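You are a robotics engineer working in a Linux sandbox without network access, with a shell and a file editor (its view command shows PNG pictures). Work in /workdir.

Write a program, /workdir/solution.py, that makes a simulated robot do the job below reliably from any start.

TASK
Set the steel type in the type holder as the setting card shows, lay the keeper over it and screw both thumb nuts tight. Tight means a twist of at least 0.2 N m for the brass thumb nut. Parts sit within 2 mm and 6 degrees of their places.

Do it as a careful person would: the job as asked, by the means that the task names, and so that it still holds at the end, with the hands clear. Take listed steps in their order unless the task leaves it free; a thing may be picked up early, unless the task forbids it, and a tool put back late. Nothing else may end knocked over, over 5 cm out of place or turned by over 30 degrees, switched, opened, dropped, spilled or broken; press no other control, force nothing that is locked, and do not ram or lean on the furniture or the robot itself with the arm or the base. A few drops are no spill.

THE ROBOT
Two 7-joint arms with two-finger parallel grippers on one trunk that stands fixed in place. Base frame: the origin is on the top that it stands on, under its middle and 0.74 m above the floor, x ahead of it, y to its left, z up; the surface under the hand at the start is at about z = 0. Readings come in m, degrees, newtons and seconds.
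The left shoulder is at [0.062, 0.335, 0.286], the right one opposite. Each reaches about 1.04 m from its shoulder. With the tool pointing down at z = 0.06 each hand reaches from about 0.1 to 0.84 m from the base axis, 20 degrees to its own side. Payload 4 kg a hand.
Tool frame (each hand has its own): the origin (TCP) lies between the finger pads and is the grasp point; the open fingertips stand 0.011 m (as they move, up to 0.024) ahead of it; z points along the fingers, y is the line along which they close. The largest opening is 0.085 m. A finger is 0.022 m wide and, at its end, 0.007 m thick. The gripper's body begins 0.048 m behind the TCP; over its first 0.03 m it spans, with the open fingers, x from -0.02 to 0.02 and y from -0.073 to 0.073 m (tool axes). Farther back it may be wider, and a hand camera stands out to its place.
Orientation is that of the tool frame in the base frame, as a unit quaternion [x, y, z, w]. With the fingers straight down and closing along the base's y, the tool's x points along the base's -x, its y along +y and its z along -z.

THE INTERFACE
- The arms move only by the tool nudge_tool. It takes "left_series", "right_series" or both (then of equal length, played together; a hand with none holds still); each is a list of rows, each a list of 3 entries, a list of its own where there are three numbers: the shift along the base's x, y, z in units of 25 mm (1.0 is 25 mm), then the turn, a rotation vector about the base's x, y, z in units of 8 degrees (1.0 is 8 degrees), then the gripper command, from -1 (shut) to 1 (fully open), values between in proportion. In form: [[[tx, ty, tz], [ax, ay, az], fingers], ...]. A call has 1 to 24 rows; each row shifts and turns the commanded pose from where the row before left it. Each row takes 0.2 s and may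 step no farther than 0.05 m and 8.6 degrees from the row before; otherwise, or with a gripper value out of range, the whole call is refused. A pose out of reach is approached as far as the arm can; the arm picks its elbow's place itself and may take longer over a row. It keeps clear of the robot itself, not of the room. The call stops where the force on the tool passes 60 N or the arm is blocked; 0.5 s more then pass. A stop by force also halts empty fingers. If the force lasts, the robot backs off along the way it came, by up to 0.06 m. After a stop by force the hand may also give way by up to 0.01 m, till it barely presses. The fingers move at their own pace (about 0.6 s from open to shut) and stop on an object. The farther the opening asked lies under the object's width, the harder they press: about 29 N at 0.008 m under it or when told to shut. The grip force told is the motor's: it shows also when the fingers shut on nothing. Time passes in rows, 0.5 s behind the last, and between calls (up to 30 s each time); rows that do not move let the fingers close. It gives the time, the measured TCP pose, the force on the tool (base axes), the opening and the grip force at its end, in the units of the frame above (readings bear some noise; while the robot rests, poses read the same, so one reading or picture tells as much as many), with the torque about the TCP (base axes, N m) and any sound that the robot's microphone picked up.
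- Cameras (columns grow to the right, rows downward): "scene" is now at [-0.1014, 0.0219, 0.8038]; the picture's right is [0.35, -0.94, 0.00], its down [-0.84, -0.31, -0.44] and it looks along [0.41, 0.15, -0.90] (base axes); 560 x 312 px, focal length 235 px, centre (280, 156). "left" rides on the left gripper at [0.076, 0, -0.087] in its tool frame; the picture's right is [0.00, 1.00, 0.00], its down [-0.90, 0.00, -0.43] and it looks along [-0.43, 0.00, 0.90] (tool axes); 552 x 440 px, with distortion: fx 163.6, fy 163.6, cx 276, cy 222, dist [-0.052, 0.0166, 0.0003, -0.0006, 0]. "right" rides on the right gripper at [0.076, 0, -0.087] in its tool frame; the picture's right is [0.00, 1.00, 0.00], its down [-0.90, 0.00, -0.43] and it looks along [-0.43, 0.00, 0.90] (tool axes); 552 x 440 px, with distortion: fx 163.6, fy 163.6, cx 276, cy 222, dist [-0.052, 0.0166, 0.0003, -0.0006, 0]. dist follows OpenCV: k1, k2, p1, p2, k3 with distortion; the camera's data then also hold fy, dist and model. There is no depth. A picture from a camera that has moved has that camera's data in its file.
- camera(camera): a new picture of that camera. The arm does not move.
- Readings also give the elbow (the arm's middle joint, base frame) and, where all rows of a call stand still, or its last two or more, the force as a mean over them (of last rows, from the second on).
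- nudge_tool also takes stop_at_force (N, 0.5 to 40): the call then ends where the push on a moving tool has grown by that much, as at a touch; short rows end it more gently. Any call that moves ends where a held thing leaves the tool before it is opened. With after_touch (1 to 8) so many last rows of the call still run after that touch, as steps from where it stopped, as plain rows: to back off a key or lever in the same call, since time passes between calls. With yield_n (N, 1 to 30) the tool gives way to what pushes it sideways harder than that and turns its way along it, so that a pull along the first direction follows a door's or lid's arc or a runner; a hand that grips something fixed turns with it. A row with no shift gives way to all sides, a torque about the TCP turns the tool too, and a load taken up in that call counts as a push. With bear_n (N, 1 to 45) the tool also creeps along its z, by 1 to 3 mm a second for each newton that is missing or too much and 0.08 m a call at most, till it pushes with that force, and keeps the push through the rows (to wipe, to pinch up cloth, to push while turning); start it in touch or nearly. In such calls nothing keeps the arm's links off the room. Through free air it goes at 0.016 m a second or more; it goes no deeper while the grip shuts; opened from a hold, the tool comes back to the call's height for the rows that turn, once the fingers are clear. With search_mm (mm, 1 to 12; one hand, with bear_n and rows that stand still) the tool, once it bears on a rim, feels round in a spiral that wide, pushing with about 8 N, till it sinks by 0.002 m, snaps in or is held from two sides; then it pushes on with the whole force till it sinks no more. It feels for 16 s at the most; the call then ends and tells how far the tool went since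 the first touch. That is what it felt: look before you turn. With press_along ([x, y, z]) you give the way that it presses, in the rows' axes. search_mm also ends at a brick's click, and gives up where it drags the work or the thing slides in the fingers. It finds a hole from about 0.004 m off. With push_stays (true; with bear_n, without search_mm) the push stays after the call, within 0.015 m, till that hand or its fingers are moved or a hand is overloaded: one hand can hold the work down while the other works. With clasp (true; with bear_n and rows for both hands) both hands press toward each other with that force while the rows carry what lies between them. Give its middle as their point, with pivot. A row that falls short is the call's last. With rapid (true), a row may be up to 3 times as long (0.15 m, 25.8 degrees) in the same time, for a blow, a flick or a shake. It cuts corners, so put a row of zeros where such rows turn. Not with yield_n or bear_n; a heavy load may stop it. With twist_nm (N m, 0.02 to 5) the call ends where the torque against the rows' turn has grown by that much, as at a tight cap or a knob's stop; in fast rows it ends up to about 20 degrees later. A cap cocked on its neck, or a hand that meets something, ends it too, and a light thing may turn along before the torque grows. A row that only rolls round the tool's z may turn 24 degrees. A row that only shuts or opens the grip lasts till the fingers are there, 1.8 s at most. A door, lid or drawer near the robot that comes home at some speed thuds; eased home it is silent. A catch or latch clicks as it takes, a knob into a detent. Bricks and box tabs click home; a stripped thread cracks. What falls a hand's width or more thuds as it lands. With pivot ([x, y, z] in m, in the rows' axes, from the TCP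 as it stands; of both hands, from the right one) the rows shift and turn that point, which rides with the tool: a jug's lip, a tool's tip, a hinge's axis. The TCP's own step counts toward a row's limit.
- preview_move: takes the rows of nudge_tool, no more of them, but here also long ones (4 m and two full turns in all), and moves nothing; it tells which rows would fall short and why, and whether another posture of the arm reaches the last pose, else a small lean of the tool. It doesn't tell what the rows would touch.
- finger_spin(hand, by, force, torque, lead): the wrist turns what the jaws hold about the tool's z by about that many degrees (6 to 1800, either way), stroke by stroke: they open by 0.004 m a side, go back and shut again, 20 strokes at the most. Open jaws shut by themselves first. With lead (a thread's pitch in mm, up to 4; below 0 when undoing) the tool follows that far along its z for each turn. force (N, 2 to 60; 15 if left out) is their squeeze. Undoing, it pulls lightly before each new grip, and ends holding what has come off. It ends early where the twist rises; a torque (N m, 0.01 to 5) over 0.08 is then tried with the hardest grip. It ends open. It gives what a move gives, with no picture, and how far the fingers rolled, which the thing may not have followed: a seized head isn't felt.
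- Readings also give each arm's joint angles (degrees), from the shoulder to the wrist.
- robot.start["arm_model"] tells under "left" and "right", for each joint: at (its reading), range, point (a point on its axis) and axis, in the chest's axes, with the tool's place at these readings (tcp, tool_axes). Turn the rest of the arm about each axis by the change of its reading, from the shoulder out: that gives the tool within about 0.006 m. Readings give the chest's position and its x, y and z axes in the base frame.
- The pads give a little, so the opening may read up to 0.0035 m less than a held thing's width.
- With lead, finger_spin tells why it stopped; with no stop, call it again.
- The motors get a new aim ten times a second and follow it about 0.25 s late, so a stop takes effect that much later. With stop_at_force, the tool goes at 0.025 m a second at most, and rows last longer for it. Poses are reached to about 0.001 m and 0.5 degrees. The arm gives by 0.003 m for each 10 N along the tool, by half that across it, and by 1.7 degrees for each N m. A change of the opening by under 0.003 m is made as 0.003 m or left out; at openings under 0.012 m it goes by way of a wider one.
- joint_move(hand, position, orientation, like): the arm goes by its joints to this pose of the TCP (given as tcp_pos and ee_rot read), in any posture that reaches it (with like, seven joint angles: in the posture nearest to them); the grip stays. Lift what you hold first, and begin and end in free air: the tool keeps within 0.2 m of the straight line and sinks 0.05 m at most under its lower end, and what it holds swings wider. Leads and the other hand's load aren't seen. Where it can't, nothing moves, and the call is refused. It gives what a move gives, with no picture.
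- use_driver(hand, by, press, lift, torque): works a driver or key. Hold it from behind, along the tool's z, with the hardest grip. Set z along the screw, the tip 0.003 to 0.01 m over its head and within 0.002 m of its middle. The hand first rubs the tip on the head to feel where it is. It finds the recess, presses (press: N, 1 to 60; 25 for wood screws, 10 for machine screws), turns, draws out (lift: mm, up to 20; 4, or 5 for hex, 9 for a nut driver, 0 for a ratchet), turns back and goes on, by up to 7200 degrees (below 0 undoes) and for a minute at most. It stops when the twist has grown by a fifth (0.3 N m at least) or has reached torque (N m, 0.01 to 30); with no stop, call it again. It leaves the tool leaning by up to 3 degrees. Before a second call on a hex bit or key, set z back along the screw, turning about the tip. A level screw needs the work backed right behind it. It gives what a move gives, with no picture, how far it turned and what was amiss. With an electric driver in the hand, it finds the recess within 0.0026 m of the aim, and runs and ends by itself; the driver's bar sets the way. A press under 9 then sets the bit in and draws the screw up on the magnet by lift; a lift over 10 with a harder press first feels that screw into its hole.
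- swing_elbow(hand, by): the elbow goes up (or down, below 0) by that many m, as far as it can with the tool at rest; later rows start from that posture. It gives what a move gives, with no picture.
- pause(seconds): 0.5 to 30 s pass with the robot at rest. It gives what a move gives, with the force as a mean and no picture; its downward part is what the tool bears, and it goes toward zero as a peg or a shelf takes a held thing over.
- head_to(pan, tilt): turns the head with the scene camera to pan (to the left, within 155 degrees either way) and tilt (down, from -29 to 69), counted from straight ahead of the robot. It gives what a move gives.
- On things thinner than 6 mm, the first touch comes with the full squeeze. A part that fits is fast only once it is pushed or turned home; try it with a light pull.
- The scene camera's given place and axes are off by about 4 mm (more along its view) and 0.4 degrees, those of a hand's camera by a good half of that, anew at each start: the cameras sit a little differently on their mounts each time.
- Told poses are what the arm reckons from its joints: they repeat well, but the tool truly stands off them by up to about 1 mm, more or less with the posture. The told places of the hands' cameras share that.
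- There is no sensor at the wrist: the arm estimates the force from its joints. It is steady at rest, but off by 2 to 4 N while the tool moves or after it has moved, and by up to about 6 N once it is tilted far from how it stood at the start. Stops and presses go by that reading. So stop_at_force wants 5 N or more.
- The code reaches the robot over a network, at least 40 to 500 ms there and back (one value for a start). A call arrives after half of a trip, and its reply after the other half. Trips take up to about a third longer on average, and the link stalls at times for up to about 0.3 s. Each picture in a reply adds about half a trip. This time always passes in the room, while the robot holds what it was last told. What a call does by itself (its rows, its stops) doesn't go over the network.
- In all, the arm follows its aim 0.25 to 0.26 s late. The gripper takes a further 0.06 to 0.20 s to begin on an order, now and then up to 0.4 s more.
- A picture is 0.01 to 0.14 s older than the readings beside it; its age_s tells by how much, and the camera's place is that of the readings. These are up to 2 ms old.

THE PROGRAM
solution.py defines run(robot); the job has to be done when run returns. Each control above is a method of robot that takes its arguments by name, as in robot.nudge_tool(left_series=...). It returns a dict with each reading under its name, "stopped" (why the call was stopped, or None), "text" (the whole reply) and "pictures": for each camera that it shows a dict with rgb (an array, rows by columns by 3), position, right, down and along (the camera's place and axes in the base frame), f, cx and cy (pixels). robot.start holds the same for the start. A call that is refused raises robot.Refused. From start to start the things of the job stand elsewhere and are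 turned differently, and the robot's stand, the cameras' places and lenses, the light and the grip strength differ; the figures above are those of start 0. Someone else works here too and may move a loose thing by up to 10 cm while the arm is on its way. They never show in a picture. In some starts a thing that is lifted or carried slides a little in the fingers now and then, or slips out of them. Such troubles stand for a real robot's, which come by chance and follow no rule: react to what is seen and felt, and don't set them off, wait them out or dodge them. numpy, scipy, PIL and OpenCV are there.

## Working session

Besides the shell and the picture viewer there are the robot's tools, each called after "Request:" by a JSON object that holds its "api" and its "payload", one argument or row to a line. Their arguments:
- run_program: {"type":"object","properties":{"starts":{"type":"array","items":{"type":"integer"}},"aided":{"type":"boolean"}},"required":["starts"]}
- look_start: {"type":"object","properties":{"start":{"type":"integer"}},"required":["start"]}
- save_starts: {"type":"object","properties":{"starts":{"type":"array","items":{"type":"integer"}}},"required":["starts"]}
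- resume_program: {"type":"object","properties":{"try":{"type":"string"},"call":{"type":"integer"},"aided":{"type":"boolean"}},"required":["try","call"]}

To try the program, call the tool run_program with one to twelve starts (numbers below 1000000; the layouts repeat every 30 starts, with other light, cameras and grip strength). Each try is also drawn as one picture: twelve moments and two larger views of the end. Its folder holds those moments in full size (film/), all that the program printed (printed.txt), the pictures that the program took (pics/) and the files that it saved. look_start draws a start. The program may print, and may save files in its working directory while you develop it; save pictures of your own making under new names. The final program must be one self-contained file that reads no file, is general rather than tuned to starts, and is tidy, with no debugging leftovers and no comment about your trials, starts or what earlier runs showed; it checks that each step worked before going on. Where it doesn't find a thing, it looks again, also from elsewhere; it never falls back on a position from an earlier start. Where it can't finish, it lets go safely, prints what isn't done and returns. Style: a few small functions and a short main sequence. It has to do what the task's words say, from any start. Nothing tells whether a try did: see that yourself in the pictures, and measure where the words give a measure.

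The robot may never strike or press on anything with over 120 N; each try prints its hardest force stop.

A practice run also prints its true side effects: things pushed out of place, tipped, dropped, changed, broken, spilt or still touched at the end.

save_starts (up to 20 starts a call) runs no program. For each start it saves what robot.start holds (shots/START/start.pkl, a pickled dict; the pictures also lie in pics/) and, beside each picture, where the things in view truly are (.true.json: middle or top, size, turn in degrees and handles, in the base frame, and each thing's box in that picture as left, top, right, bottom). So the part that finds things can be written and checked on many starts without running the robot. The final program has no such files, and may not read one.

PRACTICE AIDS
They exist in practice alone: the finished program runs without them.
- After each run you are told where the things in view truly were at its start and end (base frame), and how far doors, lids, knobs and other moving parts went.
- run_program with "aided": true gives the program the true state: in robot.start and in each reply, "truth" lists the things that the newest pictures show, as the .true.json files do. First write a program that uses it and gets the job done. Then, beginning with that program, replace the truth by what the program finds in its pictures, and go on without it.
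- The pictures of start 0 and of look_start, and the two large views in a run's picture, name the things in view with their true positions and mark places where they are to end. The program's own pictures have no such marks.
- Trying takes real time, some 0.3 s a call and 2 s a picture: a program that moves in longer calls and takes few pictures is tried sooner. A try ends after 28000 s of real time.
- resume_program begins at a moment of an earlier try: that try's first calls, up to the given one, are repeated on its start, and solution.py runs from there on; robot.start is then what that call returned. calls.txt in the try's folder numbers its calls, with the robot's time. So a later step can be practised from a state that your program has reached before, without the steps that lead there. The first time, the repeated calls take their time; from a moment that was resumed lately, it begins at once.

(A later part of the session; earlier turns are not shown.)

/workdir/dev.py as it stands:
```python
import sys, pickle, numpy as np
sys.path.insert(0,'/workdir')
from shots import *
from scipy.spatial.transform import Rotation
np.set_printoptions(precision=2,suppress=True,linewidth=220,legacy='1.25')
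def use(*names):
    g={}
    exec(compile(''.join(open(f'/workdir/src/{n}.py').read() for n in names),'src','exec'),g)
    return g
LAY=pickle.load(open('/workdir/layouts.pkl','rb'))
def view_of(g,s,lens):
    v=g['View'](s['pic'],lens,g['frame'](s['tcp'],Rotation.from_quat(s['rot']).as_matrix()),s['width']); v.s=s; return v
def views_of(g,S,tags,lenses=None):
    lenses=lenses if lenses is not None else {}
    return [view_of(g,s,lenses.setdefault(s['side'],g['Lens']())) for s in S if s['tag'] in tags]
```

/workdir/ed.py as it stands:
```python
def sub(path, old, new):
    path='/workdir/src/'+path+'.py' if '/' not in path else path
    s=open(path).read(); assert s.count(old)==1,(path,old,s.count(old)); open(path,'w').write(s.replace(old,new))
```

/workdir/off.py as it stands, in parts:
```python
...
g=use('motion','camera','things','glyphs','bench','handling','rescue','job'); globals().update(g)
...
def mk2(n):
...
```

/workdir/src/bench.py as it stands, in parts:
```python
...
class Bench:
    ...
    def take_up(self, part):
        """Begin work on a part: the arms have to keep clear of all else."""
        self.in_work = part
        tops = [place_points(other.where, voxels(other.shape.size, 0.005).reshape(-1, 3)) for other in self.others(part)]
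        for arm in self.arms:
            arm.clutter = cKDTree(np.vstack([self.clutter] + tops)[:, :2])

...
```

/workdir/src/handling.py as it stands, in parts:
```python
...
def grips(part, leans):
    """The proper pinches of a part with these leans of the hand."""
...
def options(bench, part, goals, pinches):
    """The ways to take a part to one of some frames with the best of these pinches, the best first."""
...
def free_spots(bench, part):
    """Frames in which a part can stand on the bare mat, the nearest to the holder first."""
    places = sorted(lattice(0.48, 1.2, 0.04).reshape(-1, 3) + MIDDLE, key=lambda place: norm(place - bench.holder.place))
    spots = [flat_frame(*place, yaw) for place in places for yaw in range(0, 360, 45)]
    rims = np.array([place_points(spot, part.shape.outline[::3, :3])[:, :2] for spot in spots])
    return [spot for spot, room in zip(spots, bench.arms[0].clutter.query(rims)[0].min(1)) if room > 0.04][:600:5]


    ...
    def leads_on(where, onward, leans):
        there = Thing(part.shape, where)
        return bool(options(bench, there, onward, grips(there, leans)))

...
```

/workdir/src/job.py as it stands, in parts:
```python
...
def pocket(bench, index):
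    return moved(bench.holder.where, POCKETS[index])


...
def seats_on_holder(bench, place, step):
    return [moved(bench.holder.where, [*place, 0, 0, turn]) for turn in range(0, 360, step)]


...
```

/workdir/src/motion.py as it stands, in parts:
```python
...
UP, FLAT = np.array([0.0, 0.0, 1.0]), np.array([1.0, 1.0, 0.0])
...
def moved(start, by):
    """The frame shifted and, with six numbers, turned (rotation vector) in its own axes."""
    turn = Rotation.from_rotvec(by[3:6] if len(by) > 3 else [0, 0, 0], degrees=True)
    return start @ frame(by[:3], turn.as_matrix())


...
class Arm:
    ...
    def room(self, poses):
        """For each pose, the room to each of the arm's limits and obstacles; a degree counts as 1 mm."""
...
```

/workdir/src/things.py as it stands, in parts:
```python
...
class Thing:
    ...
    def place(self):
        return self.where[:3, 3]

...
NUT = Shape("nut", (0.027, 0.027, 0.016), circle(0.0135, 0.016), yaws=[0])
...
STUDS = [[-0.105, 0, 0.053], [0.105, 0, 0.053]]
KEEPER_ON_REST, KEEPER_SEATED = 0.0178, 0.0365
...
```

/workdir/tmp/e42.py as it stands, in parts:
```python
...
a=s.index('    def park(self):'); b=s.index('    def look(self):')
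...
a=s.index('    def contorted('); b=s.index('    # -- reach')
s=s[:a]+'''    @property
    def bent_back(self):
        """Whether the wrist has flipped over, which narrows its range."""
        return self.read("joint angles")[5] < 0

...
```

```bash
cd /workdir && cat src/things.py src/devlog.py src/drops.py tmp/c1.py both.sh off.py
```

```text
# ---------------------------------------------------------------- things on the bench
# A thing's frame lies under its middle; x runs along it, y to its back, z up.

class Shape:
    """What a kind of thing looks like: its size, its top edge and the channels that show it."""

    def __init__(self, name, size, outline, colour="golden", edge="yellow", yaws=range(-180, 0, 3), least=0.55, fit=0.52):
        self.name, self.size, self.outline = name, np.array(size), outline
        self.colour, self.edge, self.yaws = colour, edge, yaws
        self.least, self.fit = least, fit      # how much of its colour and of its outline must be seen
        self.inside = outline[:, :2] - 0.005 * outline[:, 3:5]
        self.outside = outline[:, :2] + 0.009 * outline[:, 3:5]


class Thing:
    def __init__(self, shape, where, glyph=None):
        self.shape, self.where, self.glyph = shape, where, glyph

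    @property
    def place(self):
        return self.where[:3, 3]

    @property
    def middle(self):
        return place_points(self.where, self.shape.size * UP / 2)

    @property
    def upright(self):
        return self.where[2, 2] > 0.99

    @property
    def lowest(self):
        return place_points(self.where, np.r_[self.shape.outline[:, :3], self.shape.outline[:, :3] * FLAT])[:, 2].min()

    def corners(self, border=0.0):
        width, depth, height = self.shape.size + [2 * border, 2 * border, 0]
        return place_points(self.where, [[x * width / 2, y * depth / 2, height] for x in (-1, 1) for y in (-1, 1)])

    def distance(self, points):
        """How far points are from the thing's bounding box, drawn down to the bench."""
        x, y, z = np.moveaxis(place_points(inv(self.where), points), -1, 0)
        return np.max(np.stack([abs(x), abs(y), z], -1) - self.shape.size * [0.5, 0.5, 1], axis=-1)

    def bears(self, other):
        """Whether another thing's middle is over this one."""
        return self.distance(np.r_[other.middle[:2], self.middle[2]]) < 0


def turned(thing, direction, onto):
    """A thing's frame, turned about its middle so that one direction falls on another."""
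    return frame(thing.middle, Rotation.align_vectors([onto], [direction])[0].as_matrix()) @ frame(-thing.middle) @ thing.where


def holder_outline():
    """The holder's top edge but for the middle of its ends, which the studs' bosses may hide."""
    sides = rectangle(0.245, 0.056, 0.0228)
    ends = [[x * 0.1225, y * v, 0.0228, x, 0, 0] for x in (-1, 1) for y in (-1, 1) for v in np.linspace(.017, .025, 6)]
    return np.r_[sides[sides[:, 4] != 0], ends]


def keeper_outline():
    """The keeper's top edge, in which the ends count as much as the long sides."""
    edge = rectangle(0.24, 0.034, 0.005, corner=0.006)
    return np.repeat(edge, np.where(edge[:, 3], 3, 1), axis=0)


HOLDER = Shape("holder", (0.245, 0.056, 0.0228), holder_outline(), "pale", "warm", fit=0.8)
BLOCK = Shape("type block", (0.135, 0.1, 0.015), rectangle(0.135, 0.1, 0.015), edge="warm", least=0.36, fit=0.7)
KEEPER = Shape("keeper", (0.24, 0.034, 0.005), keeper_outline())
NUT = Shape("nut", (0.027, 0.027, 0.016), circle(0.0135, 0.016), yaws=[0])
TYPE = Shape("type", (0.012, 0.017, 0.038), rectangle(0.012, 0.017, 0.038))
BOARD = Shape("board", (0.42, 0.3, 0.0), rectangle(0.42, 0.3, 0.0), "pale", yaws=range(-130, -49, 2), least=0.88)
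BOARD.inside = np.array([[u, 0.01] for u in np.linspace(-0.2, 0.2, 40)])       # a board is found by its foot
BOARD.outside = np.r_[BOARD.inside - [0, 0.02], [[-0.222, 0.002], [0.222, 0.002]] * 4]
BOARD_FACE = moved(np.eye(4), [0, 0, 0, 60, 0, 0])
POST, REST_PLATE, REST_BAR, HOLE = (Shape(name, size, rectangle(*size)) for name, size in (
    ("stud", (0.02, 0.02, 0.053)), ("keeper rest", (0.2, 0.044, 0.006)), ("keeper rest", (0.012, 0.044, 0.0178)),
    ("slot", (0.013, 0.018, 0.0))))

SLOTS = [[u, 0.03, 0.006] for u in (-.032, 0, .032)] + [[u, -0.03, 0.006] for u in (-.048, -.016, .016, .048)]
POCKETS = [[(i - 4.5) * 0.016, 0, 0.008] for i in range(10)]
STUDS = [[-0.105, 0, 0.053], [0.105, 0, 0.053]]
KEEPER_ON_REST, KEEPER_SEATED = 0.0178, 0.0365


def footprint(views, shape, centre, size, cell):
    """Maps of where the shape's colour stands and where the mat shows: 1 yes, -1 no, 0 unseen.

    The steeper a picture looks down on a place, the more it counts there.
    """
    planes = [frame(centre + z * UP) for z in (0, shape.size[2])]
    own = mat = count = 0
    for view in views:
        (low, seen), (high, seen_too) = (view.rectify(shape.colour, plane, *size, cell) for plane in planes)
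        seen = (seen & seen_too) * unit(view.origin - centre - lattice(*size, cell))[..., 2] ** 6
        own += seen * (2 * np.minimum(low, high) - 1)
        mat += seen * (2 * np.maximum(*(view.rectify("mat", plane, *size, cell)[0] for plane in planes)) - 1)
        count += seen
    return own / (count + 1e-6), mat / (count + 1e-6)


def search(views, shape, centre, size, count=1, cell=0.004):
    """The frames at which a shape stands out from the mat in an area, the clearest first."""
    own, mat = footprint(views, shape, centre, size, cell)
    half = int(norm(shape.outside, axis=1).max() / cell) + 1

    def share(values, points, yaw):
        columns, rows = np.round(points @ spin(yaw)[:2, :2].T / cell).astype(int).T
        kernel = np.zeros((2 * half + 1, 2 * half + 1), np.float32)
        np.add.at(kernel, (half - rows, half + columns), 1 / len(points))
        return ramp(cv2.filter2D(values.astype(np.float32), -1, kernel, borderType=cv2.BORDER_CONSTANT), -0.2, 1)

    scores = np.sqrt([share(own, shape.inside, yaw) * share(mat, shape.outside, yaw) for yaw in shape.yaws])
    places, best, found = lattice(*size, cell) + centre, cv2.GaussianBlur(scores.max(0), (3, 3), 0.6), []
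    for _ in range(count):
        at = np.unravel_index(best.argmax(), best.shape)
        yaw = shape.yaws[gaussian_filter1d(scores[:, at[0], at[1]], 0.6).argmax()]
        if best[at] > shape.least:
            found.append(flat_frame(*places[at], yaw))
        best[norm(places - places[at], axis=-1) < 1.3 * half * cell] = -1
    return found


# ======================= development only =======================
import pickle, time, traceback, sys
np.set_printoptions(precision=2, suppress=True, linewidth=220)
T0 = time.time(); LOG = []; SHOTS = []; DEV = dict(truth=[], bench=None, clock=0)
def say(*a): LOG.append(f"[{DEV['clock']:.0f}s {time.time()-T0:.0f}] " + ' '.join(str(x) for x in a))
def mm(v): return np.round(np.asarray(v) * 1000, 1).tolist()
class Proxy:
    def __init__(self, robot): self._r = robot; self.n = 0
    def __getattr__(self, name):
        f = getattr(self._r, name)
        if name in ('start', 'Refused'): return f
        def call(**k):
            r = f(**k); self.n += 1
            DEV['clock'] = r.get('clock', DEV['clock'])
            if name == 'camera': DEV['truth'] = r.get('truth') or []
            if r.get('stopped'): say('    #', self.n, name, 'STOP', r['stopped'][:110])
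            if name == 'finger_spin': say('    #', self.n, 'spin', mm(r[k['hand'] + '_tcp_pos']), r[k['hand'] + '_width'], [l for l in r['text'].split('\n') if 'rolled' in l or 'twist' in l or 'turn' in l][:3])
            if name == 'preview_move' and 'fall short' in r['text']: say('    preview:', r['text'][:300].replace('\n', ' | '))
            if name == 'nudge_tool': DEV['last'] = r
            if r.get('sound') or r.get('sounds'): say('    #', self.n, 'SOUND', r.get('sound') or r.get('sounds'))
            return r
        return call
KEY = {'holder': 'type holder', 'keeper': 'keeper', 'nut': 'thumb nut', 'type': ' type', 'type block': 'block'}
def true_of(shape, where):
    c = place_points(where, shape.size * UP / 2)
    T = [t for t in DEV['truth'] if (t['name'].endswith(' type') if shape is TYPE else KEY[shape.name] in t['name'] and 'leaflet' not in t['name'])]
    if not T: return None
    t = min(T, key=lambda t: norm(np.array(t['centre']) - c))
    return t if norm(np.array(t['centre']) - c) < .035 else None
def err(shape, where):
    t = true_of(shape, where)
    if t is None: return 'n/a'
    d = place_points(where, shape.size * UP / 2) - t['centre']
    return f"{t['name']} err {mm(d[:2] if shape is HOLDER else d)} yaw {wrap(heading(where) - t.get('yaw', 0)):.1f} tilt {t.get('tilt')}"
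def tilt(where): return round(float(np.degrees(np.arccos(np.clip(where[2, 2], -1, 1)))), 1)
def hook(name, after=None, before=None, owner=None):
    old = getattr(owner, name) if owner else globals()[name]
    def new(*a, **k):
        if before: before(*a, **k)
        r = old(*a, **k)
        if after: after(r, *a, **k)
        return r
    setattr(owner, name, new) if owner else globals().__setitem__(name, new)
def _look(v, arm):
    v.index = len(SHOTS)
    SHOTS.append(dict(tag=sys._getframe(2).f_code.co_name + '/' + sys._getframe(3).f_code.co_name, side=arm.side, pic=v.data, tcp=arm.read('tcp_pos'), rot=arm.read('ee_rot'), width=v.opening, q=arm.read('joint angles'), truth=DEV['truth'], pose=arm.pose, mount=arm.lens.mount.copy(), mat=arm.lens.mat, call=arm.robot.n))
hook('look', _look, owner=Arm)
hook('__init__', lambda r, b, robot: DEV.update(bench=b), owner=Bench)
hook('take_stock', lambda r, b, v: say('stock', r, r and [(t.shape.name, mm(t.place[:2]), round(heading(t.where))) for t in b.things], r and ('card', mm(b.card[:2, 3]), round(heading(b.card)))))
hook('calibrate', lambda r, b, arm: say('calibrated', arm.side, arm.lens.mount * [1e3, 1e3, 1e3, 1, 1, 1, 100], err(HOLDER, b.holder.where), 'shot', len(SHOTS)))
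hook('find_again', lambda r, b, t, v, *a: say('find_again', t.shape.name, r, err(t.shape, t.where), 'shot', v[0].index))
hook('read_glyphs', lambda r, v, b: say('read_glyphs', r is not None, 'shot', v.index))
def _assign(r, cost):
    L = -cost; rest = np.delete(L, r[1], axis=1)
    say('likeness', L[r], 'best spare', rest.max(1) if rest.size else None)
hook('linear_sum_assignment', _assign)
hook('approach', lambda r, b, ways: say('== call', b.robot.n, b.in_work.shape.name, r and (r.arm.side, 'pick', r.pick, 'place', r.place, 'goal', mm(r.goal[:3, 3]), 'cost', round(r.cost), 'of', len(ways), 'q', np.round(r.arm.read('joint angles')).astype(int).tolist())))
hook('confirm', lambda r, v, part: say('  confirm', None if r is None else (mm(r[:3, 3] - part.place), err(part.shape, r)), 'shot', v.index))
hook('grasp', lambda r, part, way: say('  picked w', way.arm.width))
def _pre_aim(b, arm, base, seat): DEV['held'] = arm.held
def _aim(_, b, arm, base, seat):
    held, r, part = DEV['held'], arm.held, arm.part
    say('  aim shot', len(SHOTS) - 1, 'change', mm(r[:3, 3] - held[:3, 3]), Rotation.from_matrix(r[:3, :3] @ held[:3, :3].T).as_rotvec(degrees=True), '| held', err(part.shape, arm.tool @ r), '| base', err(base.shape, base.where), 'z', mm(base.place[2]))
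hook('take_aim', _aim, _pre_aim)
hook('keeper_is_seated', lambda r, b: say('  seated', r, mm(place_points(inv(b.holder.where), b.keeper.place)), tilt(b.keeper.where), err(KEEPER, b.keeper.where), err(HOLDER, b.holder.where)))
hook('tighten', lambda r, arm: say('  tighten', r, mm(arm.pose[2])))
hook('resists_twist', lambda r, arm, grip, roll: say('  resists', r, 'turned', round(wrap(arm.pose[3] - grip[3]))))
hook('look_closely', lambda r, b, part, place: say('  closely at', mm(place), r, 'shot', len(SHOTS)))
hook('refine', lambda r, S, m: say('  refined', mm(r[:3, 3]), 'up', r[2, :3], 'border', S.bordered(r[None], 0), 'filled', S.filled(r[None], 0), 'views', len(S.views)), owner=Space)
hook('finds', lambda r, S, n: say('  finds', [(round(float(s), 2), mm(m[:3, 3])) for s, m in r[:3]]), owner=Space)
hook('put_down', lambda r, arm, spots: say('  put down', arm.pose))
hook('feel_round', lambda r, arm: say('  SEARCHED to', mm(arm.load_height)), owner=Arm)
hook('look_for', lambda r, b, part: say('LOOKED FOR', part.shape.name, mm(part.place), 'tilt', tilt(part.where), err(part.shape, part.where)))
def _before_feel(arm, z, *a, **k):
    if not DEV.get('aided') or not DEV.get('probe', False): return
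    part, held = arm.part, arm.held; arm.look(); t = true_of(part.shape, arm.tool @ held); h = [x for x in DEV['truth'] if x['name'] == 'type holder']
    if t and h:
        H = flat_frame(*h[0]['centre'][:2], 0, h[0]['yaw']); c = place_points(inv(H), t['centre'])
        c[0] -= {TYPE: (np.round(c[0] / .016 - .5) + .5) * .016, KEEPER: 0, NUT: .105 * np.sign(c[0])}[part.shape]
        e = arm.tool @ held; axis = H[:3, :3].T @ e[:3, 2] * part.shape.size[2] / 2
        cam = H[:3, :3].T @ arm.tool[:3, 0]
        say('  HOVER', part.shape.name, 'centre', mm(c), 'foot', mm(c - axis), 'tilt', t['tilt'], 'est', tilt(e), 'yaw', round(wrap(t['yaw'] - h[0]['yaw']), 1), 'cam', np.round(cam[:2], 1).tolist(), 'zerr', mm(place_points(e, part.shape.size * UP / 2)[2] - t['centre'][2]))
hook('feel_down', lambda r, arm, z, *a, **k: say('  felt to', mm(arm.load_height), 'F', arm.read('ft_force')), _before_feel, owner=Arm)
_fg = find_glyph
def find_glyph(view, glyph, where, reach):
    r = _fg(view, glyph, where, reach); who = sys._getframe(1).f_code.co_name
    if who not in ('<listcomp>', '<genexpr>', 'read_block'): say('     glyph', who, round(r[0], 2), mm((inv(where) @ r[1])[:2, 3]), err(TYPE, r[1]) if 'check' in who else '')
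    return r
hook('find_foot', lambda r, v, where: say('     foot', round(r[0], 2), mm(place_points(inv(where), r[2]) - r[1])))
_al = align
def align(views, channel, outline, where, spread, *a, **k):
    r = _al(views, channel, outline, where, spread, *a, **k)
    say('     align', sys._getframe(1).f_code.co_name, round(r[1], 2), mm((inv(where) @ r[0])[:3, 3]), Rotation.from_matrix((inv(where) @ r[0])[:3, :3]).as_rotvec(degrees=True))
    return r
def _played(r, arm, rows, **k):
    if not r and not arm.reply['stopped']:
        say('    SHORT', arm.side, sys._getframe(3).f_code.co_name, sys._getframe(4).f_code.co_name, 'rows', len(rows), 'pose', arm.pose, 'q', arm.read('joint angles'), 'elbow', arm.read('elbow'), [l for l in arm.reply['text'].split('\n') if not l.startswith(('left_', 'right_', 'chest', 'head', 'clock'))])
hook('play', _played, owner=Arm)
_ti = Trouble.__init__
Trouble.__init__ = lambda self, *a: (say('TROUBLE', *a, 'call', DEV['bench'].robot.n), _ti(self, *a))[1]
_run = run
def run(robot):
    DEV['aided'] = bool(robot.start.get('truth'))
    try: _run(Proxy(robot))
    except Exception:
        say(traceback.format_exc()); print(traceback.format_exc()[-600:])
    finally:
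        say('end'); pickle.dump(SHOTS, open('shots.pkl', 'wb')); open('log.txt', 'w').write('\n'.join(LOG) + '\n')


# induced mishaps (development only)
MIS = dict(drop=None, rng=None, left={TYPE: 2, KEEPER: 1, NUT: 2}, p={TYPE: .2, KEEPER: .8, NUT: .6}, moves=2)
_play0 = Arm.play
def _play1(self, rows, **options):
    if self.part and not options and MIS['drop'] is not None:
        if MIS['drop'] < len(rows):
            cut, MIS['drop'] = MIS['drop'], None
            grip = 2 * (self.width + .012) / .085 - 1
            _play0(self, rows[:cut] + [[a, b, grip] for a, b, _ in rows[cut:cut + 2]] + [[[0, 0, 0], [0, 0, 0], grip]] * 2)
            self.set_opening(0.0); MIS['left'][self.part.shape] -= 1
            say('INDUCED DROP', self.part.shape.name, mm((self.tool @ self.held)[:3, 3]))
            raise Trouble("a part slipped out of the fingers")
        MIS['drop'] -= len(rows)
    return _play0(self, rows, **options)
Arm.play = _play1
def _arm_drop(r, part, way):
    rng = MIS['rng']
    MIS['drop'] = int(rng.integers(2, 34)) if MIS['left'][part.shape] > 0 and rng.random() < MIS['p'][part.shape] else None
hook('grasp', _arm_drop)
def _no_drop(*a, **k): MIS['drop'] = None
hook('feel_down', None, _no_drop, owner=Arm)
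hook('clear_hand', None, _no_drop)
_fetch0 = fetch
def fetch(bench, part, goals, base):
    rng = MIS['rng']
    if MIS['moves'] and rng.random() < (.08 if part.shape is TYPE else .25) and part.upright:
        MIS['moves'] -= 1
        movable = [part] if part.shape is not TYPE else [b for b in bench.blocks if b.bears(part)]
        thing = bench.holder if not movable or (part.shape is TYPE and rng.random() < .4) else movable[0]
        for _ in range(300):
            a, d = rng.uniform(0, 6.3), rng.uniform(.03, .1)
            where = frame([d * np.cos(a), d * np.sin(a), 0]) @ moved(thing.where, [0, 0, 0, 0, 0, rng.uniform(-15, 15)])
            pts = place_points(where, thing.shape.outline[:, :3] * [1, 1, .5])
            rivals = [o for o in [bench.holder, bench.keeper] + bench.blocks + bench.nuts if o is not thing]
            if min(o.distance(np.c_[pts[:, :2], np.full(len(pts), o.middle[2])]).min() for o in rivals) > .01 and .13 < pts[:, 0].min() and pts[:, 0].max() < .42:
                bench.shift(thing, where); say('INDUCED MOVE', thing.shape.name, round(d, 3))
                if thing is bench.holder: goals = [pocket(bench, bench.line.index(part))]
                break
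    return _fetch0(bench, part, goals, base)
_run1 = run
def run(robot):
    MIS['rng'] = np.random.default_rng(int(abs(robot.start['left_tcp_pos'][1]) * 1e4) + SEED)
    _run1(robot)
SEED = 0
from off import *
half=int(sys.argv[1]); kind=sys.argv[2]; N=int(sys.argv[3]); rng=np.random.default_rng(half+10*len(sys.argv))
def scene(n,nset):
    b,line=mk2(n)
    for i in rng.permutation(10)[:nset]: line[i].where=pocket(b,i)
    if kind=='nut': b.keeper.where=moved(b.holder.where,KEEPER_SEATED*UP)
    return b
def surface(sh): return np.array([p*[1,1,h] for p in sh.outline[:,:3] for h in np.linspace(0,1,8)])
def place_random(b,part):
    sh=part.shape; others=b.others(part); P=surface(sh)
    while True:
        base=[b.holder,b.holder,b.blocks[0],b.blocks[1],b.rest[0]][rng.integers(5)]
        xy=place_points(base.where,rng.uniform(-1,1,3)*(base.shape.size/2+.04)*FLAT); yaw=rng.uniform(0,360)
        if rng.random()<.4: yaw=heading(base.where)+90*rng.integers(4)
        spot=flat_frame(*xy[:2],0,yaw)
        if sh is TYPE: w=on_its_side(sh,spot)[rng.integers(4)]
        elif sh is NUT: w=[spot,moved(spot,[0,0,.016,180,0,0]),moved(spot,[0,0,.016,180,0,0])][rng.integers(3)]
        else: w=spot
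        T=Thing(sh,w); top=[o for o in others if o.shape in (HOLDER,BLOCK,REST_PLATE) and o.bears(T)]
        if top: w=frame(top[0].corners()[0,2]*UP)@w
        gap=lambda w:min(o.distance(place_points(w,P)).min() for o in others if o not in top)
        if gap(w)<0: continue
        if not top and rng.random()<.5:
            d=unit((base.middle-T.middle)*FLAT)
            for _ in range(60):
                if gap(frame(d*.001)@w)<0: break
                w=frame(d*.001)@w
        if (norm(Thing(sh,w).middle[:2]-COLUMNS[:,:2],axis=1)-COLUMNS[:,2]).min()<.02: continue
        part.where=w; return bool(top),gap(w)
for k in range(N):
    n=int(rng.integers(30)); b=scene(n,int(rng.integers(0,10)) if kind=='type' else 10)
    if kind=='type':
        i=[i for i in range(10) if not is_set(b,i)][0]; part=b.line[i]; goals=[pocket(b,i)]
    elif kind=='nut': part=b.nuts[0]; goals=seats_on_holder(b,STUDS[rng.integers(2)],20)
    else: part=b.keeper; goals=seats_on_holder(b,KEEPER_SEATED*UP,180)
    top,gap=place_random(b,part); t0=time.time(); out=[]; first=part.where.copy(); mid=part.middle
    for hop in range(5):
        b.take_up(part)
        if part.upright and options(b,part,goals,grips(part,SEAT_LEANS[part.shape])): out.append('DONE'); break
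        for j,(spots,pinches) in enumerate(stopovers(b,part,goals)):
            w=options(b,part,spots,pinches) if spots else []
            if w: break
        else: out.append('STUCK'); pickle.dump((n,[t.where for t in b.things],b.things.index(part)),open(f'tmp/stuck_{kind}_{half}_{k}.pkl','wb')); break
        out.append(f"{j}:{w[0].arm.side[0]}{w[0].cost:.0f}/w{w[0].width*1e3:.0f}+{(w[0].opening-w[0].width)*1e3:.0f}/{w[0].pick[4]:.0f}>{w[0].place[4]:.0f}"); part.where=w[0].goal
    print(half,k,'lay',n,'at',np.round(mid*1e3).astype(int),'up',round(first[2,2]),f'gap {gap*1e3:.0f}',*out,f'{time.time()-t0:.0f}s',flush=True)
#!/bin/bash
# runs a script twice (halves 0 and 1) under a memory limit
ulimit -v 1900000; s=$1; shift
timeout 540 ./py $s 0 "$@" > tmp/o0.txt 2>&1 & timeout 540 ./py $s 1 "$@" > tmp/o1.txt 2>&1; wait
from dev import *
g=use('motion','camera','things','glyphs','bench','handling','rescue','job'); globals().update(g)
import time
class R:
    def __init__(s,n): s.start=load(n)
def mk(n):
    L=LAY[n]; b=Bench(R(n))
    b.holder=Thing(HOLDER,flat_frame(*L['holder'],0,-90)); b.keeper=Thing(KEEPER,flat_frame(*L['keeper'][:2],.018,L['keeper'][2]))
    b.blocks=[Thing(BLOCK,flat_frame(*L[k][:2],0,L[k][2])) for k in 'AB']; b.nuts=[Thing(NUT,flat_frame(*x[:2],0,-180)) for x in L['nuts']]
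    cards=[flat_frame(c[1],c[2],0,c[3])@frame([0,-.0965,0]) for c in L['cards']]
    face=lattice(.42,.3,.01).reshape(-1,3)+[0,.15,0]
    for a in b.arms:
        if cards: a.boards=cKDTree(np.vstack([place_points(c@BOARD_FACE,face) for c in cards]))
    T=[Thing(TYPE,moved(k.where,s)) for k in b.blocks for s in SLOTS]
    b.line=[T[i] for i in (6,3,11,12,0,5,7,9,13,2)]; b.spare=[t for t in T if t not in b.line]
    return b,b.line
def mk2(n):
    b,line=mk(n)
    under = moved(b.keeper.where, -KEEPER_ON_REST * UP)
    b.rest = [Thing(REST_PLATE, under)] + [Thing(REST_BAR, moved(under, [x, 0, 0])) for x in (-0.07, 0.07)]
    pts=[place_points(t.where, voxels(t.shape.size,.005).reshape(-1,3)) for t in b.things+b.rest]
    edge=lattice(*AREA,.005).reshape(-1,3)+MIDDLE
    b.clutter=np.vstack(pts+[edge[(edge[:,0]>.6)|(edge[:,0]<.12)]])
    return b,line
```

```bash
cd /workdir && cat src/camera.py src/glyphs.py; cat tmp/c2.py; ls tmp/stuck*
```

```text
# ---------------------------------------------------------------- cameras

MOUNT_SPREAD = [0.002] * 3 + [0.2] * 3 + [0.005]


class Lens:
    """What has been learnt about one hand camera."""

    def __init__(self):
        self.mount = np.zeros(7)      # error of its told place, axes and focal length
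        self.calibrated = False
        self.mat = None               # the colour in which it shows the mat


class View:
    """One picture of a hand camera, with the channels in which things stand out."""

    def __init__(self, picture, lens, tool, opening):
        self.data, self.lens, self.tool, self.opening = picture, lens, tool, opening
        self.told = frame(picture["position"], np.array([picture[k] for k in ("right", "down", "along")]).T)
        rgb = picture["rgb"].astype(np.float32)
        if lens.mat is None:
            pixels = rgb[:220].reshape(-1, 3) + 4
            greenness = pixels[:, 1] / pixels[:, 0]
            green = pixels[greenness > np.percentile(greenness, 60)]
            lens.mat = np.median(green / green[:, 1:2], axis=0)
        red, green, blue = np.moveaxis(rgb / lens.mat, -1, 0)
        self.light, self.dark, self.warm, self.yellow = rgb.mean(-1), -rgb.mean(-1), red - green, green - blue
        red, green, blue = (np.log(cv2.GaussianBlur(colour, (0, 0), 0.7) + 6) for colour in (red, green, blue))
        self.mat = 1 - ramp(np.hypot(red - green, blue - green), 0.1, 0.17)
        self.golden = ramp(green - blue, 0.07, 0.17) * ramp(red - green, 0.1, 0.2)
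        self.unlike_steel, self.blue = green + 0.4 * self.mat, 2 * (blue - green)
        self.brass = self.golden * ramp(green - blue - 0.8 * (red - green), 0.0, 0.12)
        self.pale = (1 - self.mat) * (1 - self.golden) * ramp(self.light / np.median(self.light[:220]), 0.6, 0.9)
        shade = self.light / np.median(self.light[:220][self.mat[:220] >= np.median(self.mat[:220])])
        steel = np.maximum(0.7 * ramp(shade, 0.6, 0.4), (1 - self.golden) * (1 - self.mat) * ramp(shade, 1.1, 0.85))
        self.steel = cv2.morphologyEx(steel, cv2.MORPH_CLOSE, np.ones((5, 5)))

    @property
    def origin(self):
        return moved(self.told, self.lens.mount)[:3, 3]

    def project(self, points, mount=None):
        mount = self.lens.mount if mount is None else mount
        x, y, z = np.moveaxis(place_points(inv(moved(self.told, mount)), points), -1, 0)
        return to_pixels(self.data, x, y, z / (1 + mount[6]))

    def shows(self, pixels):
        return in_picture(self.data, pixels, self.opening)

    def sample(self, channel, pixels):
        return cv2.remap(getattr(self, channel), pixels.astype(np.float32), None, cv2.INTER_CUBIC,
                         borderMode=cv2.BORDER_REPLICATE)

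    def rectify(self, channel, plane, width, depth, cell):
        """The picture as it lies on the xy plane of a frame, and where that plane is seen."""
        pixels = self.project(place_points(plane, lattice(width, depth, cell)))
        return self.sample(channel, pixels), self.shows(pixels)


def to_pixels(camera, x, y, z):
    z = np.maximum(z, 0.3 * np.hypot(x, y) + 1e-6)
    x, y = x / z, y / z
    k1, k2, p1, p2, k3 = camera["dist"]
    r = x * x + y * y
    scale = 1 + r * (k1 + r * (k2 + r * k3))
    return np.stack([camera["cx"] + camera["f"] * (x * scale + 2 * p1 * x * y + p2 * (r + 2 * x * x)),
                     camera["cy"] + camera["fy"] * (y * scale + p1 * (r + 2 * y * y) + 2 * p2 * x * y)], -1)


def in_picture(camera, pixels, opening):
    """Whether pixels lie in the picture and are not hidden by the gripper."""
    height, width = camera["rgb"].shape[:2]
    column, row = pixels[..., 0], pixels[..., 1]
    across, ahead = abs(column - camera["cx"]) / camera["f"], (row - camera["cy"]) / camera["f"]
    gap = opening / 0.246
    free = (ahead < 0.075 + 0.55 * np.maximum(across - gap - 0.09, 0)) | ((across < gap - 0.04) & (ahead < 0.55))
    return free & (column > 4) & (column < width - 5) & (row > 4) & (row < height - 5)


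def match(view, pattern, plane, cell, reach, weights=None):
    """Slide a pattern over the xy plane of a frame; returns the best likeness and the frame there."""
    extra = round(reach / cell)
    rows, columns = np.array(pattern.shape) + 2 * extra
    picture = view.rectify("light", plane, columns * cell, rows * cell, cell)[0]
    scores = cv2.matchTemplate(picture, pattern.astype(np.float32), cv2.TM_CCOEFF_NORMED, mask=weights)
    scores[~(abs(scores) < 1.01)] = 0
    row, column = np.unravel_index(scores.argmax(), scores.shape)
    return float(scores.max()), moved(plane, [(column - extra) * cell, (extra - row) * cell, 0])


# An outline is an array of rows: a point on an edge, and the direction out of the thing there.

def rectangle(width, depth, z, corner=0.003):
    rows = []
    for size, half, way in ((width, depth / 2, [0, 1, 0]), (depth, width / 2, [1, 0, 0])):
        steps = np.linspace(-size / 2 + corner, size / 2 - corner, int(90 * np.sqrt(size)))
        for out in (np.array(way), -np.array(way)):
            rows += [np.r_[out * half + np.cross(UP, out) * s + z * UP, out] for s in steps]
    return np.array(rows)


def circle(radius, z, count=28):
    out = np.array([spin(angle)[:, 0] for angle in np.arange(count) * 360 / count])
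    return np.c_[out * radius + z * UP, out]


def find_edges(view, channel, outline, where, reach):
    """Which of the outline's points show, with their edges' pixels, normals and strengths."""
    points, out = place_points(where, outline[:, :3]), outline[:, 3:] @ where[:3, :3].T
    pixels = view.project(points)
    side_shows = np.sum(unit(view.origin - points) * out, axis=1) * outline[:, 2] > 0.0008
    keep = view.shows(pixels) & ~side_shows
    if not keep.any():
        return keep, np.zeros((0, 2)), np.zeros((0, 2)), np.zeros(0)
    points, out, pixels = points[keep], out[keep], pixels[keep]
    run = unit(view.project(points + 0.001 * np.cross(where[:3, 2], out)) - pixels)
    normal = run[:, ::-1] * [1, -1]
    normal *= np.sign(np.sum(normal * (view.project(points + 0.001 * out) - pixels), axis=1))[:, None]
    steps = np.arange(-reach - 3, reach + 3.1, 0.25)
    line = pixels[:, None] + steps[:, None] * normal[:, None]
    profile = sum(view.sample(channel, line + side * run[:, None]) for side in (-1, 0, 1)) / 3
    fall = -gaussian_filter1d(profile, 3.5, axis=1, order=1)[:, 11:-11]
    best = fall[:, 1:-1].argmax(1) + 1
    before, peak, after = (fall[np.arange(len(fall)), best + k] for k in (-1, 0, 1))
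    crest = (peak > before) & (peak >= after) & (peak > 0.35)
    offset = steps[best + 11] + 0.125 * (after - before) / np.maximum(2 * peak - before - after, 1e-6)
    strength = np.where(crest, np.minimum(peak / (0.6 * np.percentile(peak, 70) + 1e-6), 1), 0) ** 2
    return keep, pixels + np.clip(offset, -reach, reach)[:, None] * normal, normal, strength


def align(views, channel, outline, where, spread, reach=5.0, held=False, calibrate=False):
    """Move a frame till its outline lies on the pictures' edges; returns it and the share that fits.

    spread tells how far the frame may be off in its own six freedoms. A held frame is given in
    the tool frame. With calibrate, the camera's mounting error is found as well.
    """
    spread = np.r_[spread, MOUNT_SPREAD if calibrate else []]
    free = np.flatnonzero(spread)
    change = np.r_[np.zeros(6), views[0].lens.mount if calibrate else []]
    starts = [view.tool @ where if held else where for view in views]

    def misses(trial):
        mount = trial[6:] if calibrate else None
        return np.concatenate([
            np.sum((view.project(place_points(moved(start, trial), outline[keep, :3]), mount) - pixels) * normal, 1)
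            for view, start, (keep, pixels, normal, _) in zip(views, starts, found)])

    for width in (reach, reach / 2, 2.0, 1.5):
        found = [find_edges(view, channel, outline, moved(start, change), width) for view, start in zip(views, starts)]
        strength = np.concatenate([edges[3] for edges in found])
        if np.count_nonzero(strength) < 6:
            return where, 0.0
        miss = misses(change)
        slopes = np.array([misses(change + 0.01 * spread * np.eye(len(spread))[i]) - miss for i in free]).T * 100
        step = np.zeros(len(free))
        for scale in (width, width / 2, width / 4, width / 4):
            weight = strength / (1 + ((miss + slopes @ step) / scale) ** 2) ** 2
            step = -np.linalg.solve(slopes.T * weight @ slopes + np.eye(len(free)),
                                    slopes.T @ (weight * miss) + change[free] / spread[free])
        change[free] += step * spread[free]
        if calibrate:
            views[0].lens.mount = change[6:].copy()
    return moved(where, change), float(np.mean((abs(misses(change)) < 0.8) & (strength > 0.1)))


# ---------------------------------------------------------------- the card and the glyphs

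CELL_PITCH, CELL_SIZE, ROW_HEIGHT = 0.039, (0.035, 0.0565), 0.129      # the card's drawing of the row
CELLS = [np.array([(i - 4.5) * CELL_PITCH, 0, 0]) for i in range(len(POCKETS))]
CELL_EDGES = np.vstack([rectangle(*CELL_SIZE, 0)[::3] + np.r_[cell, 0, 0, 0] for cell in CELLS])
CARD_TO_TYPE = np.array([0.302, 0.259, 1])
GLYPH_SIZE, GLYPH_CELL = (0.0098, 0.0122), 0.0002
TYPE_TOP = TYPE.size * UP
SAME_GLYPH = 0.78                 # the likeness from which a glyph counts as seen


def find_row(view, board):
    """The card's drawing of the row on a board: its likeness and its frame."""
    u, v, _ = abs(np.moveaxis(lattice(0.41, 0.07, 0.002), -1, 0))
    in_cell = (u < 5 * CELL_PITCH) & (abs(u % CELL_PITCH - CELL_PITCH / 2) < CELL_SIZE[0] / 2) & (v < CELL_SIZE[1] / 2)
    pattern = np.pad(np.where(in_cell, 0.25, 0.6), 8, constant_values=0.9)
    return match(view, pattern, moved(board @ BOARD_FACE, [0, ROW_HEIGHT, 0]), 0.002, 0.03)


def read_glyphs(view, board):
    """The card's glyphs, drawn as they look on the type; None if they cannot be made out."""
    rough = find_row(view, board)[1]
    row, fit = max((align([view], "dark", CELL_EDGES, moved(rough, [along, 0, 0]), [.005, .005, .005, 2, 2, 1], 3.0)
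                    for along in np.linspace(-0.025, 0.025, 11)), key=lambda found: found[1])
    spots = lattice(*GLYPH_SIZE, GLYPH_CELL) / CARD_TO_TYPE
    pixels = np.array([view.project(place_points(row, spots + cell)) for cell in CELLS])
    if fit > 0.8 and view.shows(pixels).all():
        return [cv2.GaussianBlur(view.sample("light", cell), (0, 0), 2.0) for cell in pixels]
    return None


def find_glyph(view, glyph, where, reach):
    """Look for a glyph on the head of a type near a frame; returns the likeness and the type's frame.

    The glyph is blurred as this view blurs it, and the head's rim, into which the ground bleeds, counts less.
    """
    top = moved(where, TYPE_TOP)
    pixels = view.project(place_points(top, lattice(41 * GLYPH_CELL, 41 * GLYPH_CELL, GLYPH_CELL)))
    sharp, soft = (np.exp(-0.5 * np.sum((pixels - pixels[20, 20]) ** 2, axis=-1) / blur ** 2) for blur in (0.7, 1.3))
    pattern = cv2.filter2D(glyph, -1, sharp / sharp.sum(), borderType=cv2.BORDER_REPLICATE)
    head = cv2.filter2D(np.pad(np.ones_like(glyph), [(1, 1), (5, 5)]), -1, soft / soft.sum(), borderType=cv2.BORDER_CONSTANT)
    likeness, top = match(view, pattern, top, GLYPH_CELL, reach, ramp(head[1:-1, 5:-5], 0.5, 1) ** 2)
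    return likeness, moved(top, -TYPE_TOP)


def find_foot(view, where):
    """Look for the lower edge of the side that a type turns to the camera.

    Returns the likeness, the middle of that edge in the type's frame, and where it seems to be.
    """
    toward = place_points(inv(where), view.origin)[:2]
    axis = int(abs(toward[1]) > abs(toward[0]))
    out = np.eye(3)[axis] * np.sign(toward[axis])
    u, v, _ = np.moveaxis(lattice(TYPE.size[1 - axis] + 0.007, 0.014, GLYPH_CELL), -1, 0)
    pattern = cv2.GaussianBlur(1.0 - ((abs(u) < TYPE.size[1 - axis] / 2) & (v > 0)), (0, 0), 3.0)
    side = frame(out * TYPE.size / 2, np.c_[np.cross(UP, out), UP, out])
    likeness, found = match(view, pattern, where @ side, GLYPH_CELL, 0.009)
    return likeness, side[:3, 3], found[:3, 3]


def see_held_type(views, glyph, held):
    """How a type sits in the fingers, as a frame in the tool frame; None if that cannot be seen."""
    marks = []
    for view in views:
        likeness, where = find_glyph(view, glyph, view.tool @ held, 0.008)
        if likeness > 0.65:
            marks.append((view, TYPE_TOP, view.project(place_points(where, TYPE_TOP))))
        likeness, point, seen = find_foot(view, view.tool @ held)
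        if likeness > 0.8:
            marks.append((view, point, view.project(seen)))
    if len(marks) < 2:
        return None
    pinch = frame([0, 0, 0.016])
    spread = np.array([0.0004, 0.001, 0.0004, 2.0, 2.0, 0.003])       # in the tool frame; last, the slide

    def changed(change):
        return moved(moved(pinch, np.r_[change[:5], 0]) @ inv(pinch) @ held, change[5] * UP)

    def misses(trial):
        trial_held = changed(trial * spread)
        return np.concatenate([trial] + [(view.project(place_points(view.tool @ trial_held, point)) - pixel) / 0.35
                                         for view, point, pixel in marks])

    return changed(least_squares(misses, np.zeros(6), loss="soft_l1", f_scale=2.0).x * spread)
from off import *
import glob,cv2
ims=[]
for f in sorted(glob.glob(f'tmp/stuck_{sys.argv[1]}_*.pkl'))[:12]:
    n,W,i=pickle.load(open(f,'rb')); b,_=mk2(n)
    for t,w in zip(b.things,W): t.where=w
    part=b.things[i]; b.take_up(part); others=b.others(part)
    k=1500 if part.shape is not KEEPER else 700
    im=np.full((260,260,3),255,np.uint8); c=part.middle
    px=lambda P:np.round(np.c_[130-(P[:,1]-c[1])*k,130-(P[:,0]-c[0])*k]).astype(np.int32)
    for o in others+[part]:
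        P=np.r_[o.corners(),o.corners()-o.where[:3,2]*o.shape.size[2]]
        cv2.polylines(im,[cv2.convexHull(px(P))],True,(0,0,255) if o is part else (0,0,0),1)
    for x,y,r in COLUMNS: cv2.circle(im,tuple(px(np.array([[x,y]]))[0].tolist()),int(r*k),(200,0,0),1)
    cv2.putText(im,f[10:-4],(2,12),0,.4,(0,0,0)); ims.append(im)
    G=odd_grips(part,b.chance); clear=[]
    for way in G:
        fingers=np.vstack([finger_points(way.pick,o) for o in (way.opening,way.width)])
        if min(o.distance(fingers).min() for o in others)>0: clear.append(way.pick)
    out=[]
    if clear:
        for arm in b.arms:
            R=np.minimum(arm.room(np.array(clear)),arm.room(raised(np.array(clear),LIFT))); j=R.min(1).argmax(); out.append((arm.side,round(R[j].min()*1e3,1),int(R[j].argmin()),int((R.min(1)>0).sum())))
    print(f[10:-4],len(G),len(clear),out)
ims+=[ims[0]*0+255]*(-len(ims)%4)
cv2.imwrite('tmp/v.png',np.vstack([np.hstack(ims[i:i+4]) for i in range(0,len(ims),4)]))
tmp/stuck_type_1_7.pkl
```

```bash
cd /workdir && cat > tmp/e1.py <<'EOF'
from ed import sub
sub('handling', """    lying = [side for sides in lying if leads_on(sides[0], handy[:20] or spots, [-40, -32, 40, 48]) for side in sides]
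""", """    lying = [side for sides in lying for side in sides[:len(sides) * all(
        leads_on(side, handy[:20] or spots, [-40, -32, 40, 48]) for side in sides[:2])]]
""")
EOF
cat ed.py; grep -h "2:.*2:" tmp/*.txt | head; ./py tmp/e1.py; sed -i 's/^for k in range(N):/ONLY=[int(x) for x in sys.argv[4].split(",")] if len(sys.argv)>4 else None\nfor k in range(N):/; s/default_rng(half+10\*len(sys.argv))/default_rng(half+40)/' tmp/c1.py; ./both.sh tmp/c1.py type 50; cat tmp/o0.txt tmp/o1.txt | grep -v "DONE" ; cat tmp/o0.txt tmp/o1.txt | wc -l
```

```text
def sub(path, old, new):
    path='/workdir/src/'+path+'.py' if '/' not in path else path
    s=open(path).read(); assert s.count(old)==1,(path,old,s.count(old)); open(path,'w').write(s.replace(old,new))
1 7 lay 7 at [400  82   9] up 0 gap 0 STUCK 4s
100
```

```bash
cd /workdir && cat > tmp/e1.py <<'EOF'
from ed import sub
sub('handling', """    lying = [on_its_side(shape, spot) for spot in spots]
    lying = [side for sides in lying for side in sides[:len(sides) * all(
        leads_on(side, handy[:20] or spots, [-40, -32, 40, 48]) for side in sides[:2])]]
""", """    lying = []
    for sides in (on_its_side(shape, spot) for spot in spots):
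        if all(leads_on(side, handy[:20] or spots, [-40, -32, 40, 48]) for side in sides[:2]):
            lying += sides
""")
EOF
./py tmp/e1.py; cat /tmp/bash_jobs.1000/fce1eaa18c8f/stdout | tail -30; time ./both.sh tmp/c1.py nut 8; cat tmp/o0.txt tmp/o1.txt
```

```text
96
0 18 lay 11 at [233 538  21] up 0 gap 9 3:l33/w38+13/0>0 2:l0/w17+15/0>-0 2:l0/w17+15/0>-0 2:l0/w17+15/0>-0 2:l0/w17+15/0>-0 15s
0 23 lay 27 at [254 194  29] up 0 gap 12 2:r25/w17+15/0>-0 2:r0/w17+15/0>-0 2:r0/w17+15/0>-0 2:r0/w17+15/0>-0 2:r0/w17+15/0>-0 13s
1 7 lay 7 at [400  82   9] up 0 gap 0 STUCK 4s
1 27 lay 13 at [282 -63   6] up 0 gap 0 3:l30/w38+13/1>1 2:r0/w17+15/0>-0 2:r0/w17+15/0>-0 2:r0/w17+15/0>-0 2:r0/w17+15/0>-0 18s
0 0 lay 16 at [145 -28   9] up 0 gap 1 3:l30/w38+13/3>3 0:l84/w12+9/-40>50 DONE 11s
1 0 lay 19 at [310 271   6] up 0 gap 19 0:l77/w17+15/-32>58 DONE 1s
1 1 lay 20 at [347 112   6] up 0 gap 15 3:l13/w38+13/1>1 0:l72/w17+15/-24>66 DONE 10s
0 0 lay 16 at [200 -95  23] up -1 gap 15 3:l14/w27+13/0>0 3:l5/w27+13/0>0 3:l11/w27+12/3>3 3:l9/w27+14/-0>-0 3:l8/w27+13/-4>-4 156s
0 1 lay 19 at [146 -22   8] up -1 gap 0 3:r12/w27+12/0>0 3:l5/w27+13/0>0 3:r8/w27+13/1>1 3:l8/w27+12/-3>-3 3:r7/w27+13/-3>-3 113s
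0 2 lay 17 at [ 220 -205   23] up -1 gap 35 3:l14/w27+13/0>0 3:l6/w27+13/-4>-4 3:l5/w27+13/1>1 3:l8/w27+12/-3>-3 3:r7/w27+13/-3>-3 165s
1 0 lay 19 at [303 -25   8] up -1 gap 18 3:l12/w27+14/-6>-6 3:l6/w27+13/-4>-4 3:l5/w27+13/1>1 3:l8/w27+12/-3>-3 3:r7/w27+13/-3>-3 117s
1 1 lay 8 at [376 231   8] up 1 gap 0 DONE 0s
1 2 lay 10 at [287 156   8] up -1 gap 0 3:l40/w27+12/-11>-11 3:r5/w27+13/0>0 3:r9/w27+13/1>1 3:r9/w27+14/-0>-0 3:r7/w27+13/-3>-3 182s
1 3 lay 18 at [256 -85  23] up -1 gap 23 3:l8/w27+12/-0>-0 3:r5/w27+13/0>0 3:l7/w27+13/1>1 3:r8/w27+12/-3>-3 3:l8/w27+13/-3>-3 117s
1 4 lay 18 at [261 540   8] up -1 gap 0 3:l13/w27+13/-5>-5 3:l5/w27+13/0>0 3:l5/w27+13/1>1 3:r8/w27+12/-3>-3 3:l8/w27+13/-3>-3 107s
real	9m0.019s
user	17m43.448s
sys	0m3.838s
```

```bash
cd /workdir && cat > tmp/c4.py <<'EOF'
from off import *
b,line=mk2(19)
for i in range(10): line[i].where=pocket(b,i)
b.keeper.where=moved(b.holder.where,KEEPER_SEATED*UP)
part=b.nuts[0]; b.take_up(part); goals=seats_on_holder(b,STUDS[0],20)
t0=time.time(); spots=free_spots(b,part); print(len(spots),time.time()-t0)
spot=spots[3]; print(spot[:3,3])
for name,w,tg in (('upside',moved(spot,[0,0,.016,180,0,0]),[s for sp in spots[:30] for s in on_its_side(NUT,sp)]),('side',on_its_side(NUT,spot)[0],spots)):
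    T=Thing(NUT,w)
    for lean in range(-64,65,8):
        t0=time.time(); G=grips(T,[lean]); W=options(b,T,tg,G)
        R=np.max([a.room(np.array([g.pick for g in G])).min(1) for a in b.arms])
        print(name,lean,len(G),'z',round(G[0].pick[2]*1e3,1),'pick room',round(R*1e3,1),'ways',len(W),W and (round(W[0].place[4]),round(W[0].place[2]*1e3,1)),round(time.time()-t0,2))
EOF
./py tmp/c4.py
```

```text
120 0.06340551376342773
[0.43 0.1  0.  ]
upside -64 36 z 20.5 pick room -38.4 ways 0 [] 0.02
upside -56 36 z 22.4 pick room -19.4 ways 0 [] 0.02
upside -48 36 z 23.8 pick room -0.8 ways 0 [] 0.02
upside -40 36 z 24.8 pick room 17.2 ways 0 [] 0.02
upside -32 36 z 25.4 pick room 28.7 ways 0 [] 0.02
upside -24 36 z 25.5 pick room 34.4 ways 0 [] 0.02
upside -16 36 z 25.1 pick room 41.1 ways 0 [] 0.02
upside -8 36 z 24.2 pick room 41.7 ways 0 [] 0.02
upside 0 36 z 22.9 pick room 39.3 ways 0 [] 0.02
upside 8 36 z 24.2 pick room 35.8 ways 0 [] 0.02
upside 16 36 z 25.1 pick room 34.3 ways 0 [] 0.02
upside 24 36 z 25.5 pick room 34.4 ways 0 [] 0.02
upside 32 36 z 25.4 pick room 20.9 ways 0 [] 0.02
upside 40 36 z 24.8 pick room 17.2 ways 0 [] 0.02
upside 48 36 z 23.8 pick room 14.2 ways 0 [] 0.02
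upside 56 36 z 22.4 pick room 8.9 ways 0 [] 0.02
upside 64 36 z 20.5 pick room 4.1 ways 0 [] 0.03
side -64 16 z 27.0 pick room -31.9 ways 0 [] 0.1
side -56 16 z 28.9 pick room -24.5 ways 0 [] 0.1
side -48 16 z 30.3 pick room -24.8 ways 0 [] 0.1
side -40 16 z 31.3 pick room -9.3 ways 0 [] 0.1
side -32 16 z 31.9 pick room 15.2 ways 72 (58, 19.5) 0.09
side -24 16 z 32.0 pick room 35.1 ways 58 (66, 17.3) 0.09
side -16 16 z 31.6 pick room 31.8 ways 0 [] 0.01
side -8 16 z 30.7 pick room 28.0 ways 0 [] 0.01
side 0 16 z 29.4 pick room 23.5 ways 0 [] 0.01
side 8 16 z 30.7 pick room 28.0 ways 0 [] 0.01
side 16 16 z 31.6 pick room 26.8 ways 0 [] 0.01
side 24 16 z 32.0 pick room 18.4 ways 0 [] 0.09
side 32 16 z 31.9 pick room 12.6 ways 0 [] 0.09
side 40 16 z 31.3 pick room 4.7 ways 0 [] 0.09
side 48 16 z 30.3 pick room -1.1 ways 0 [] 0.1
side 56 16 z 28.9 pick room -8.1 ways 0 [] 0.1
side 64 16 z 27.0 pick room -15.8 ways 0 [] 0.1
```

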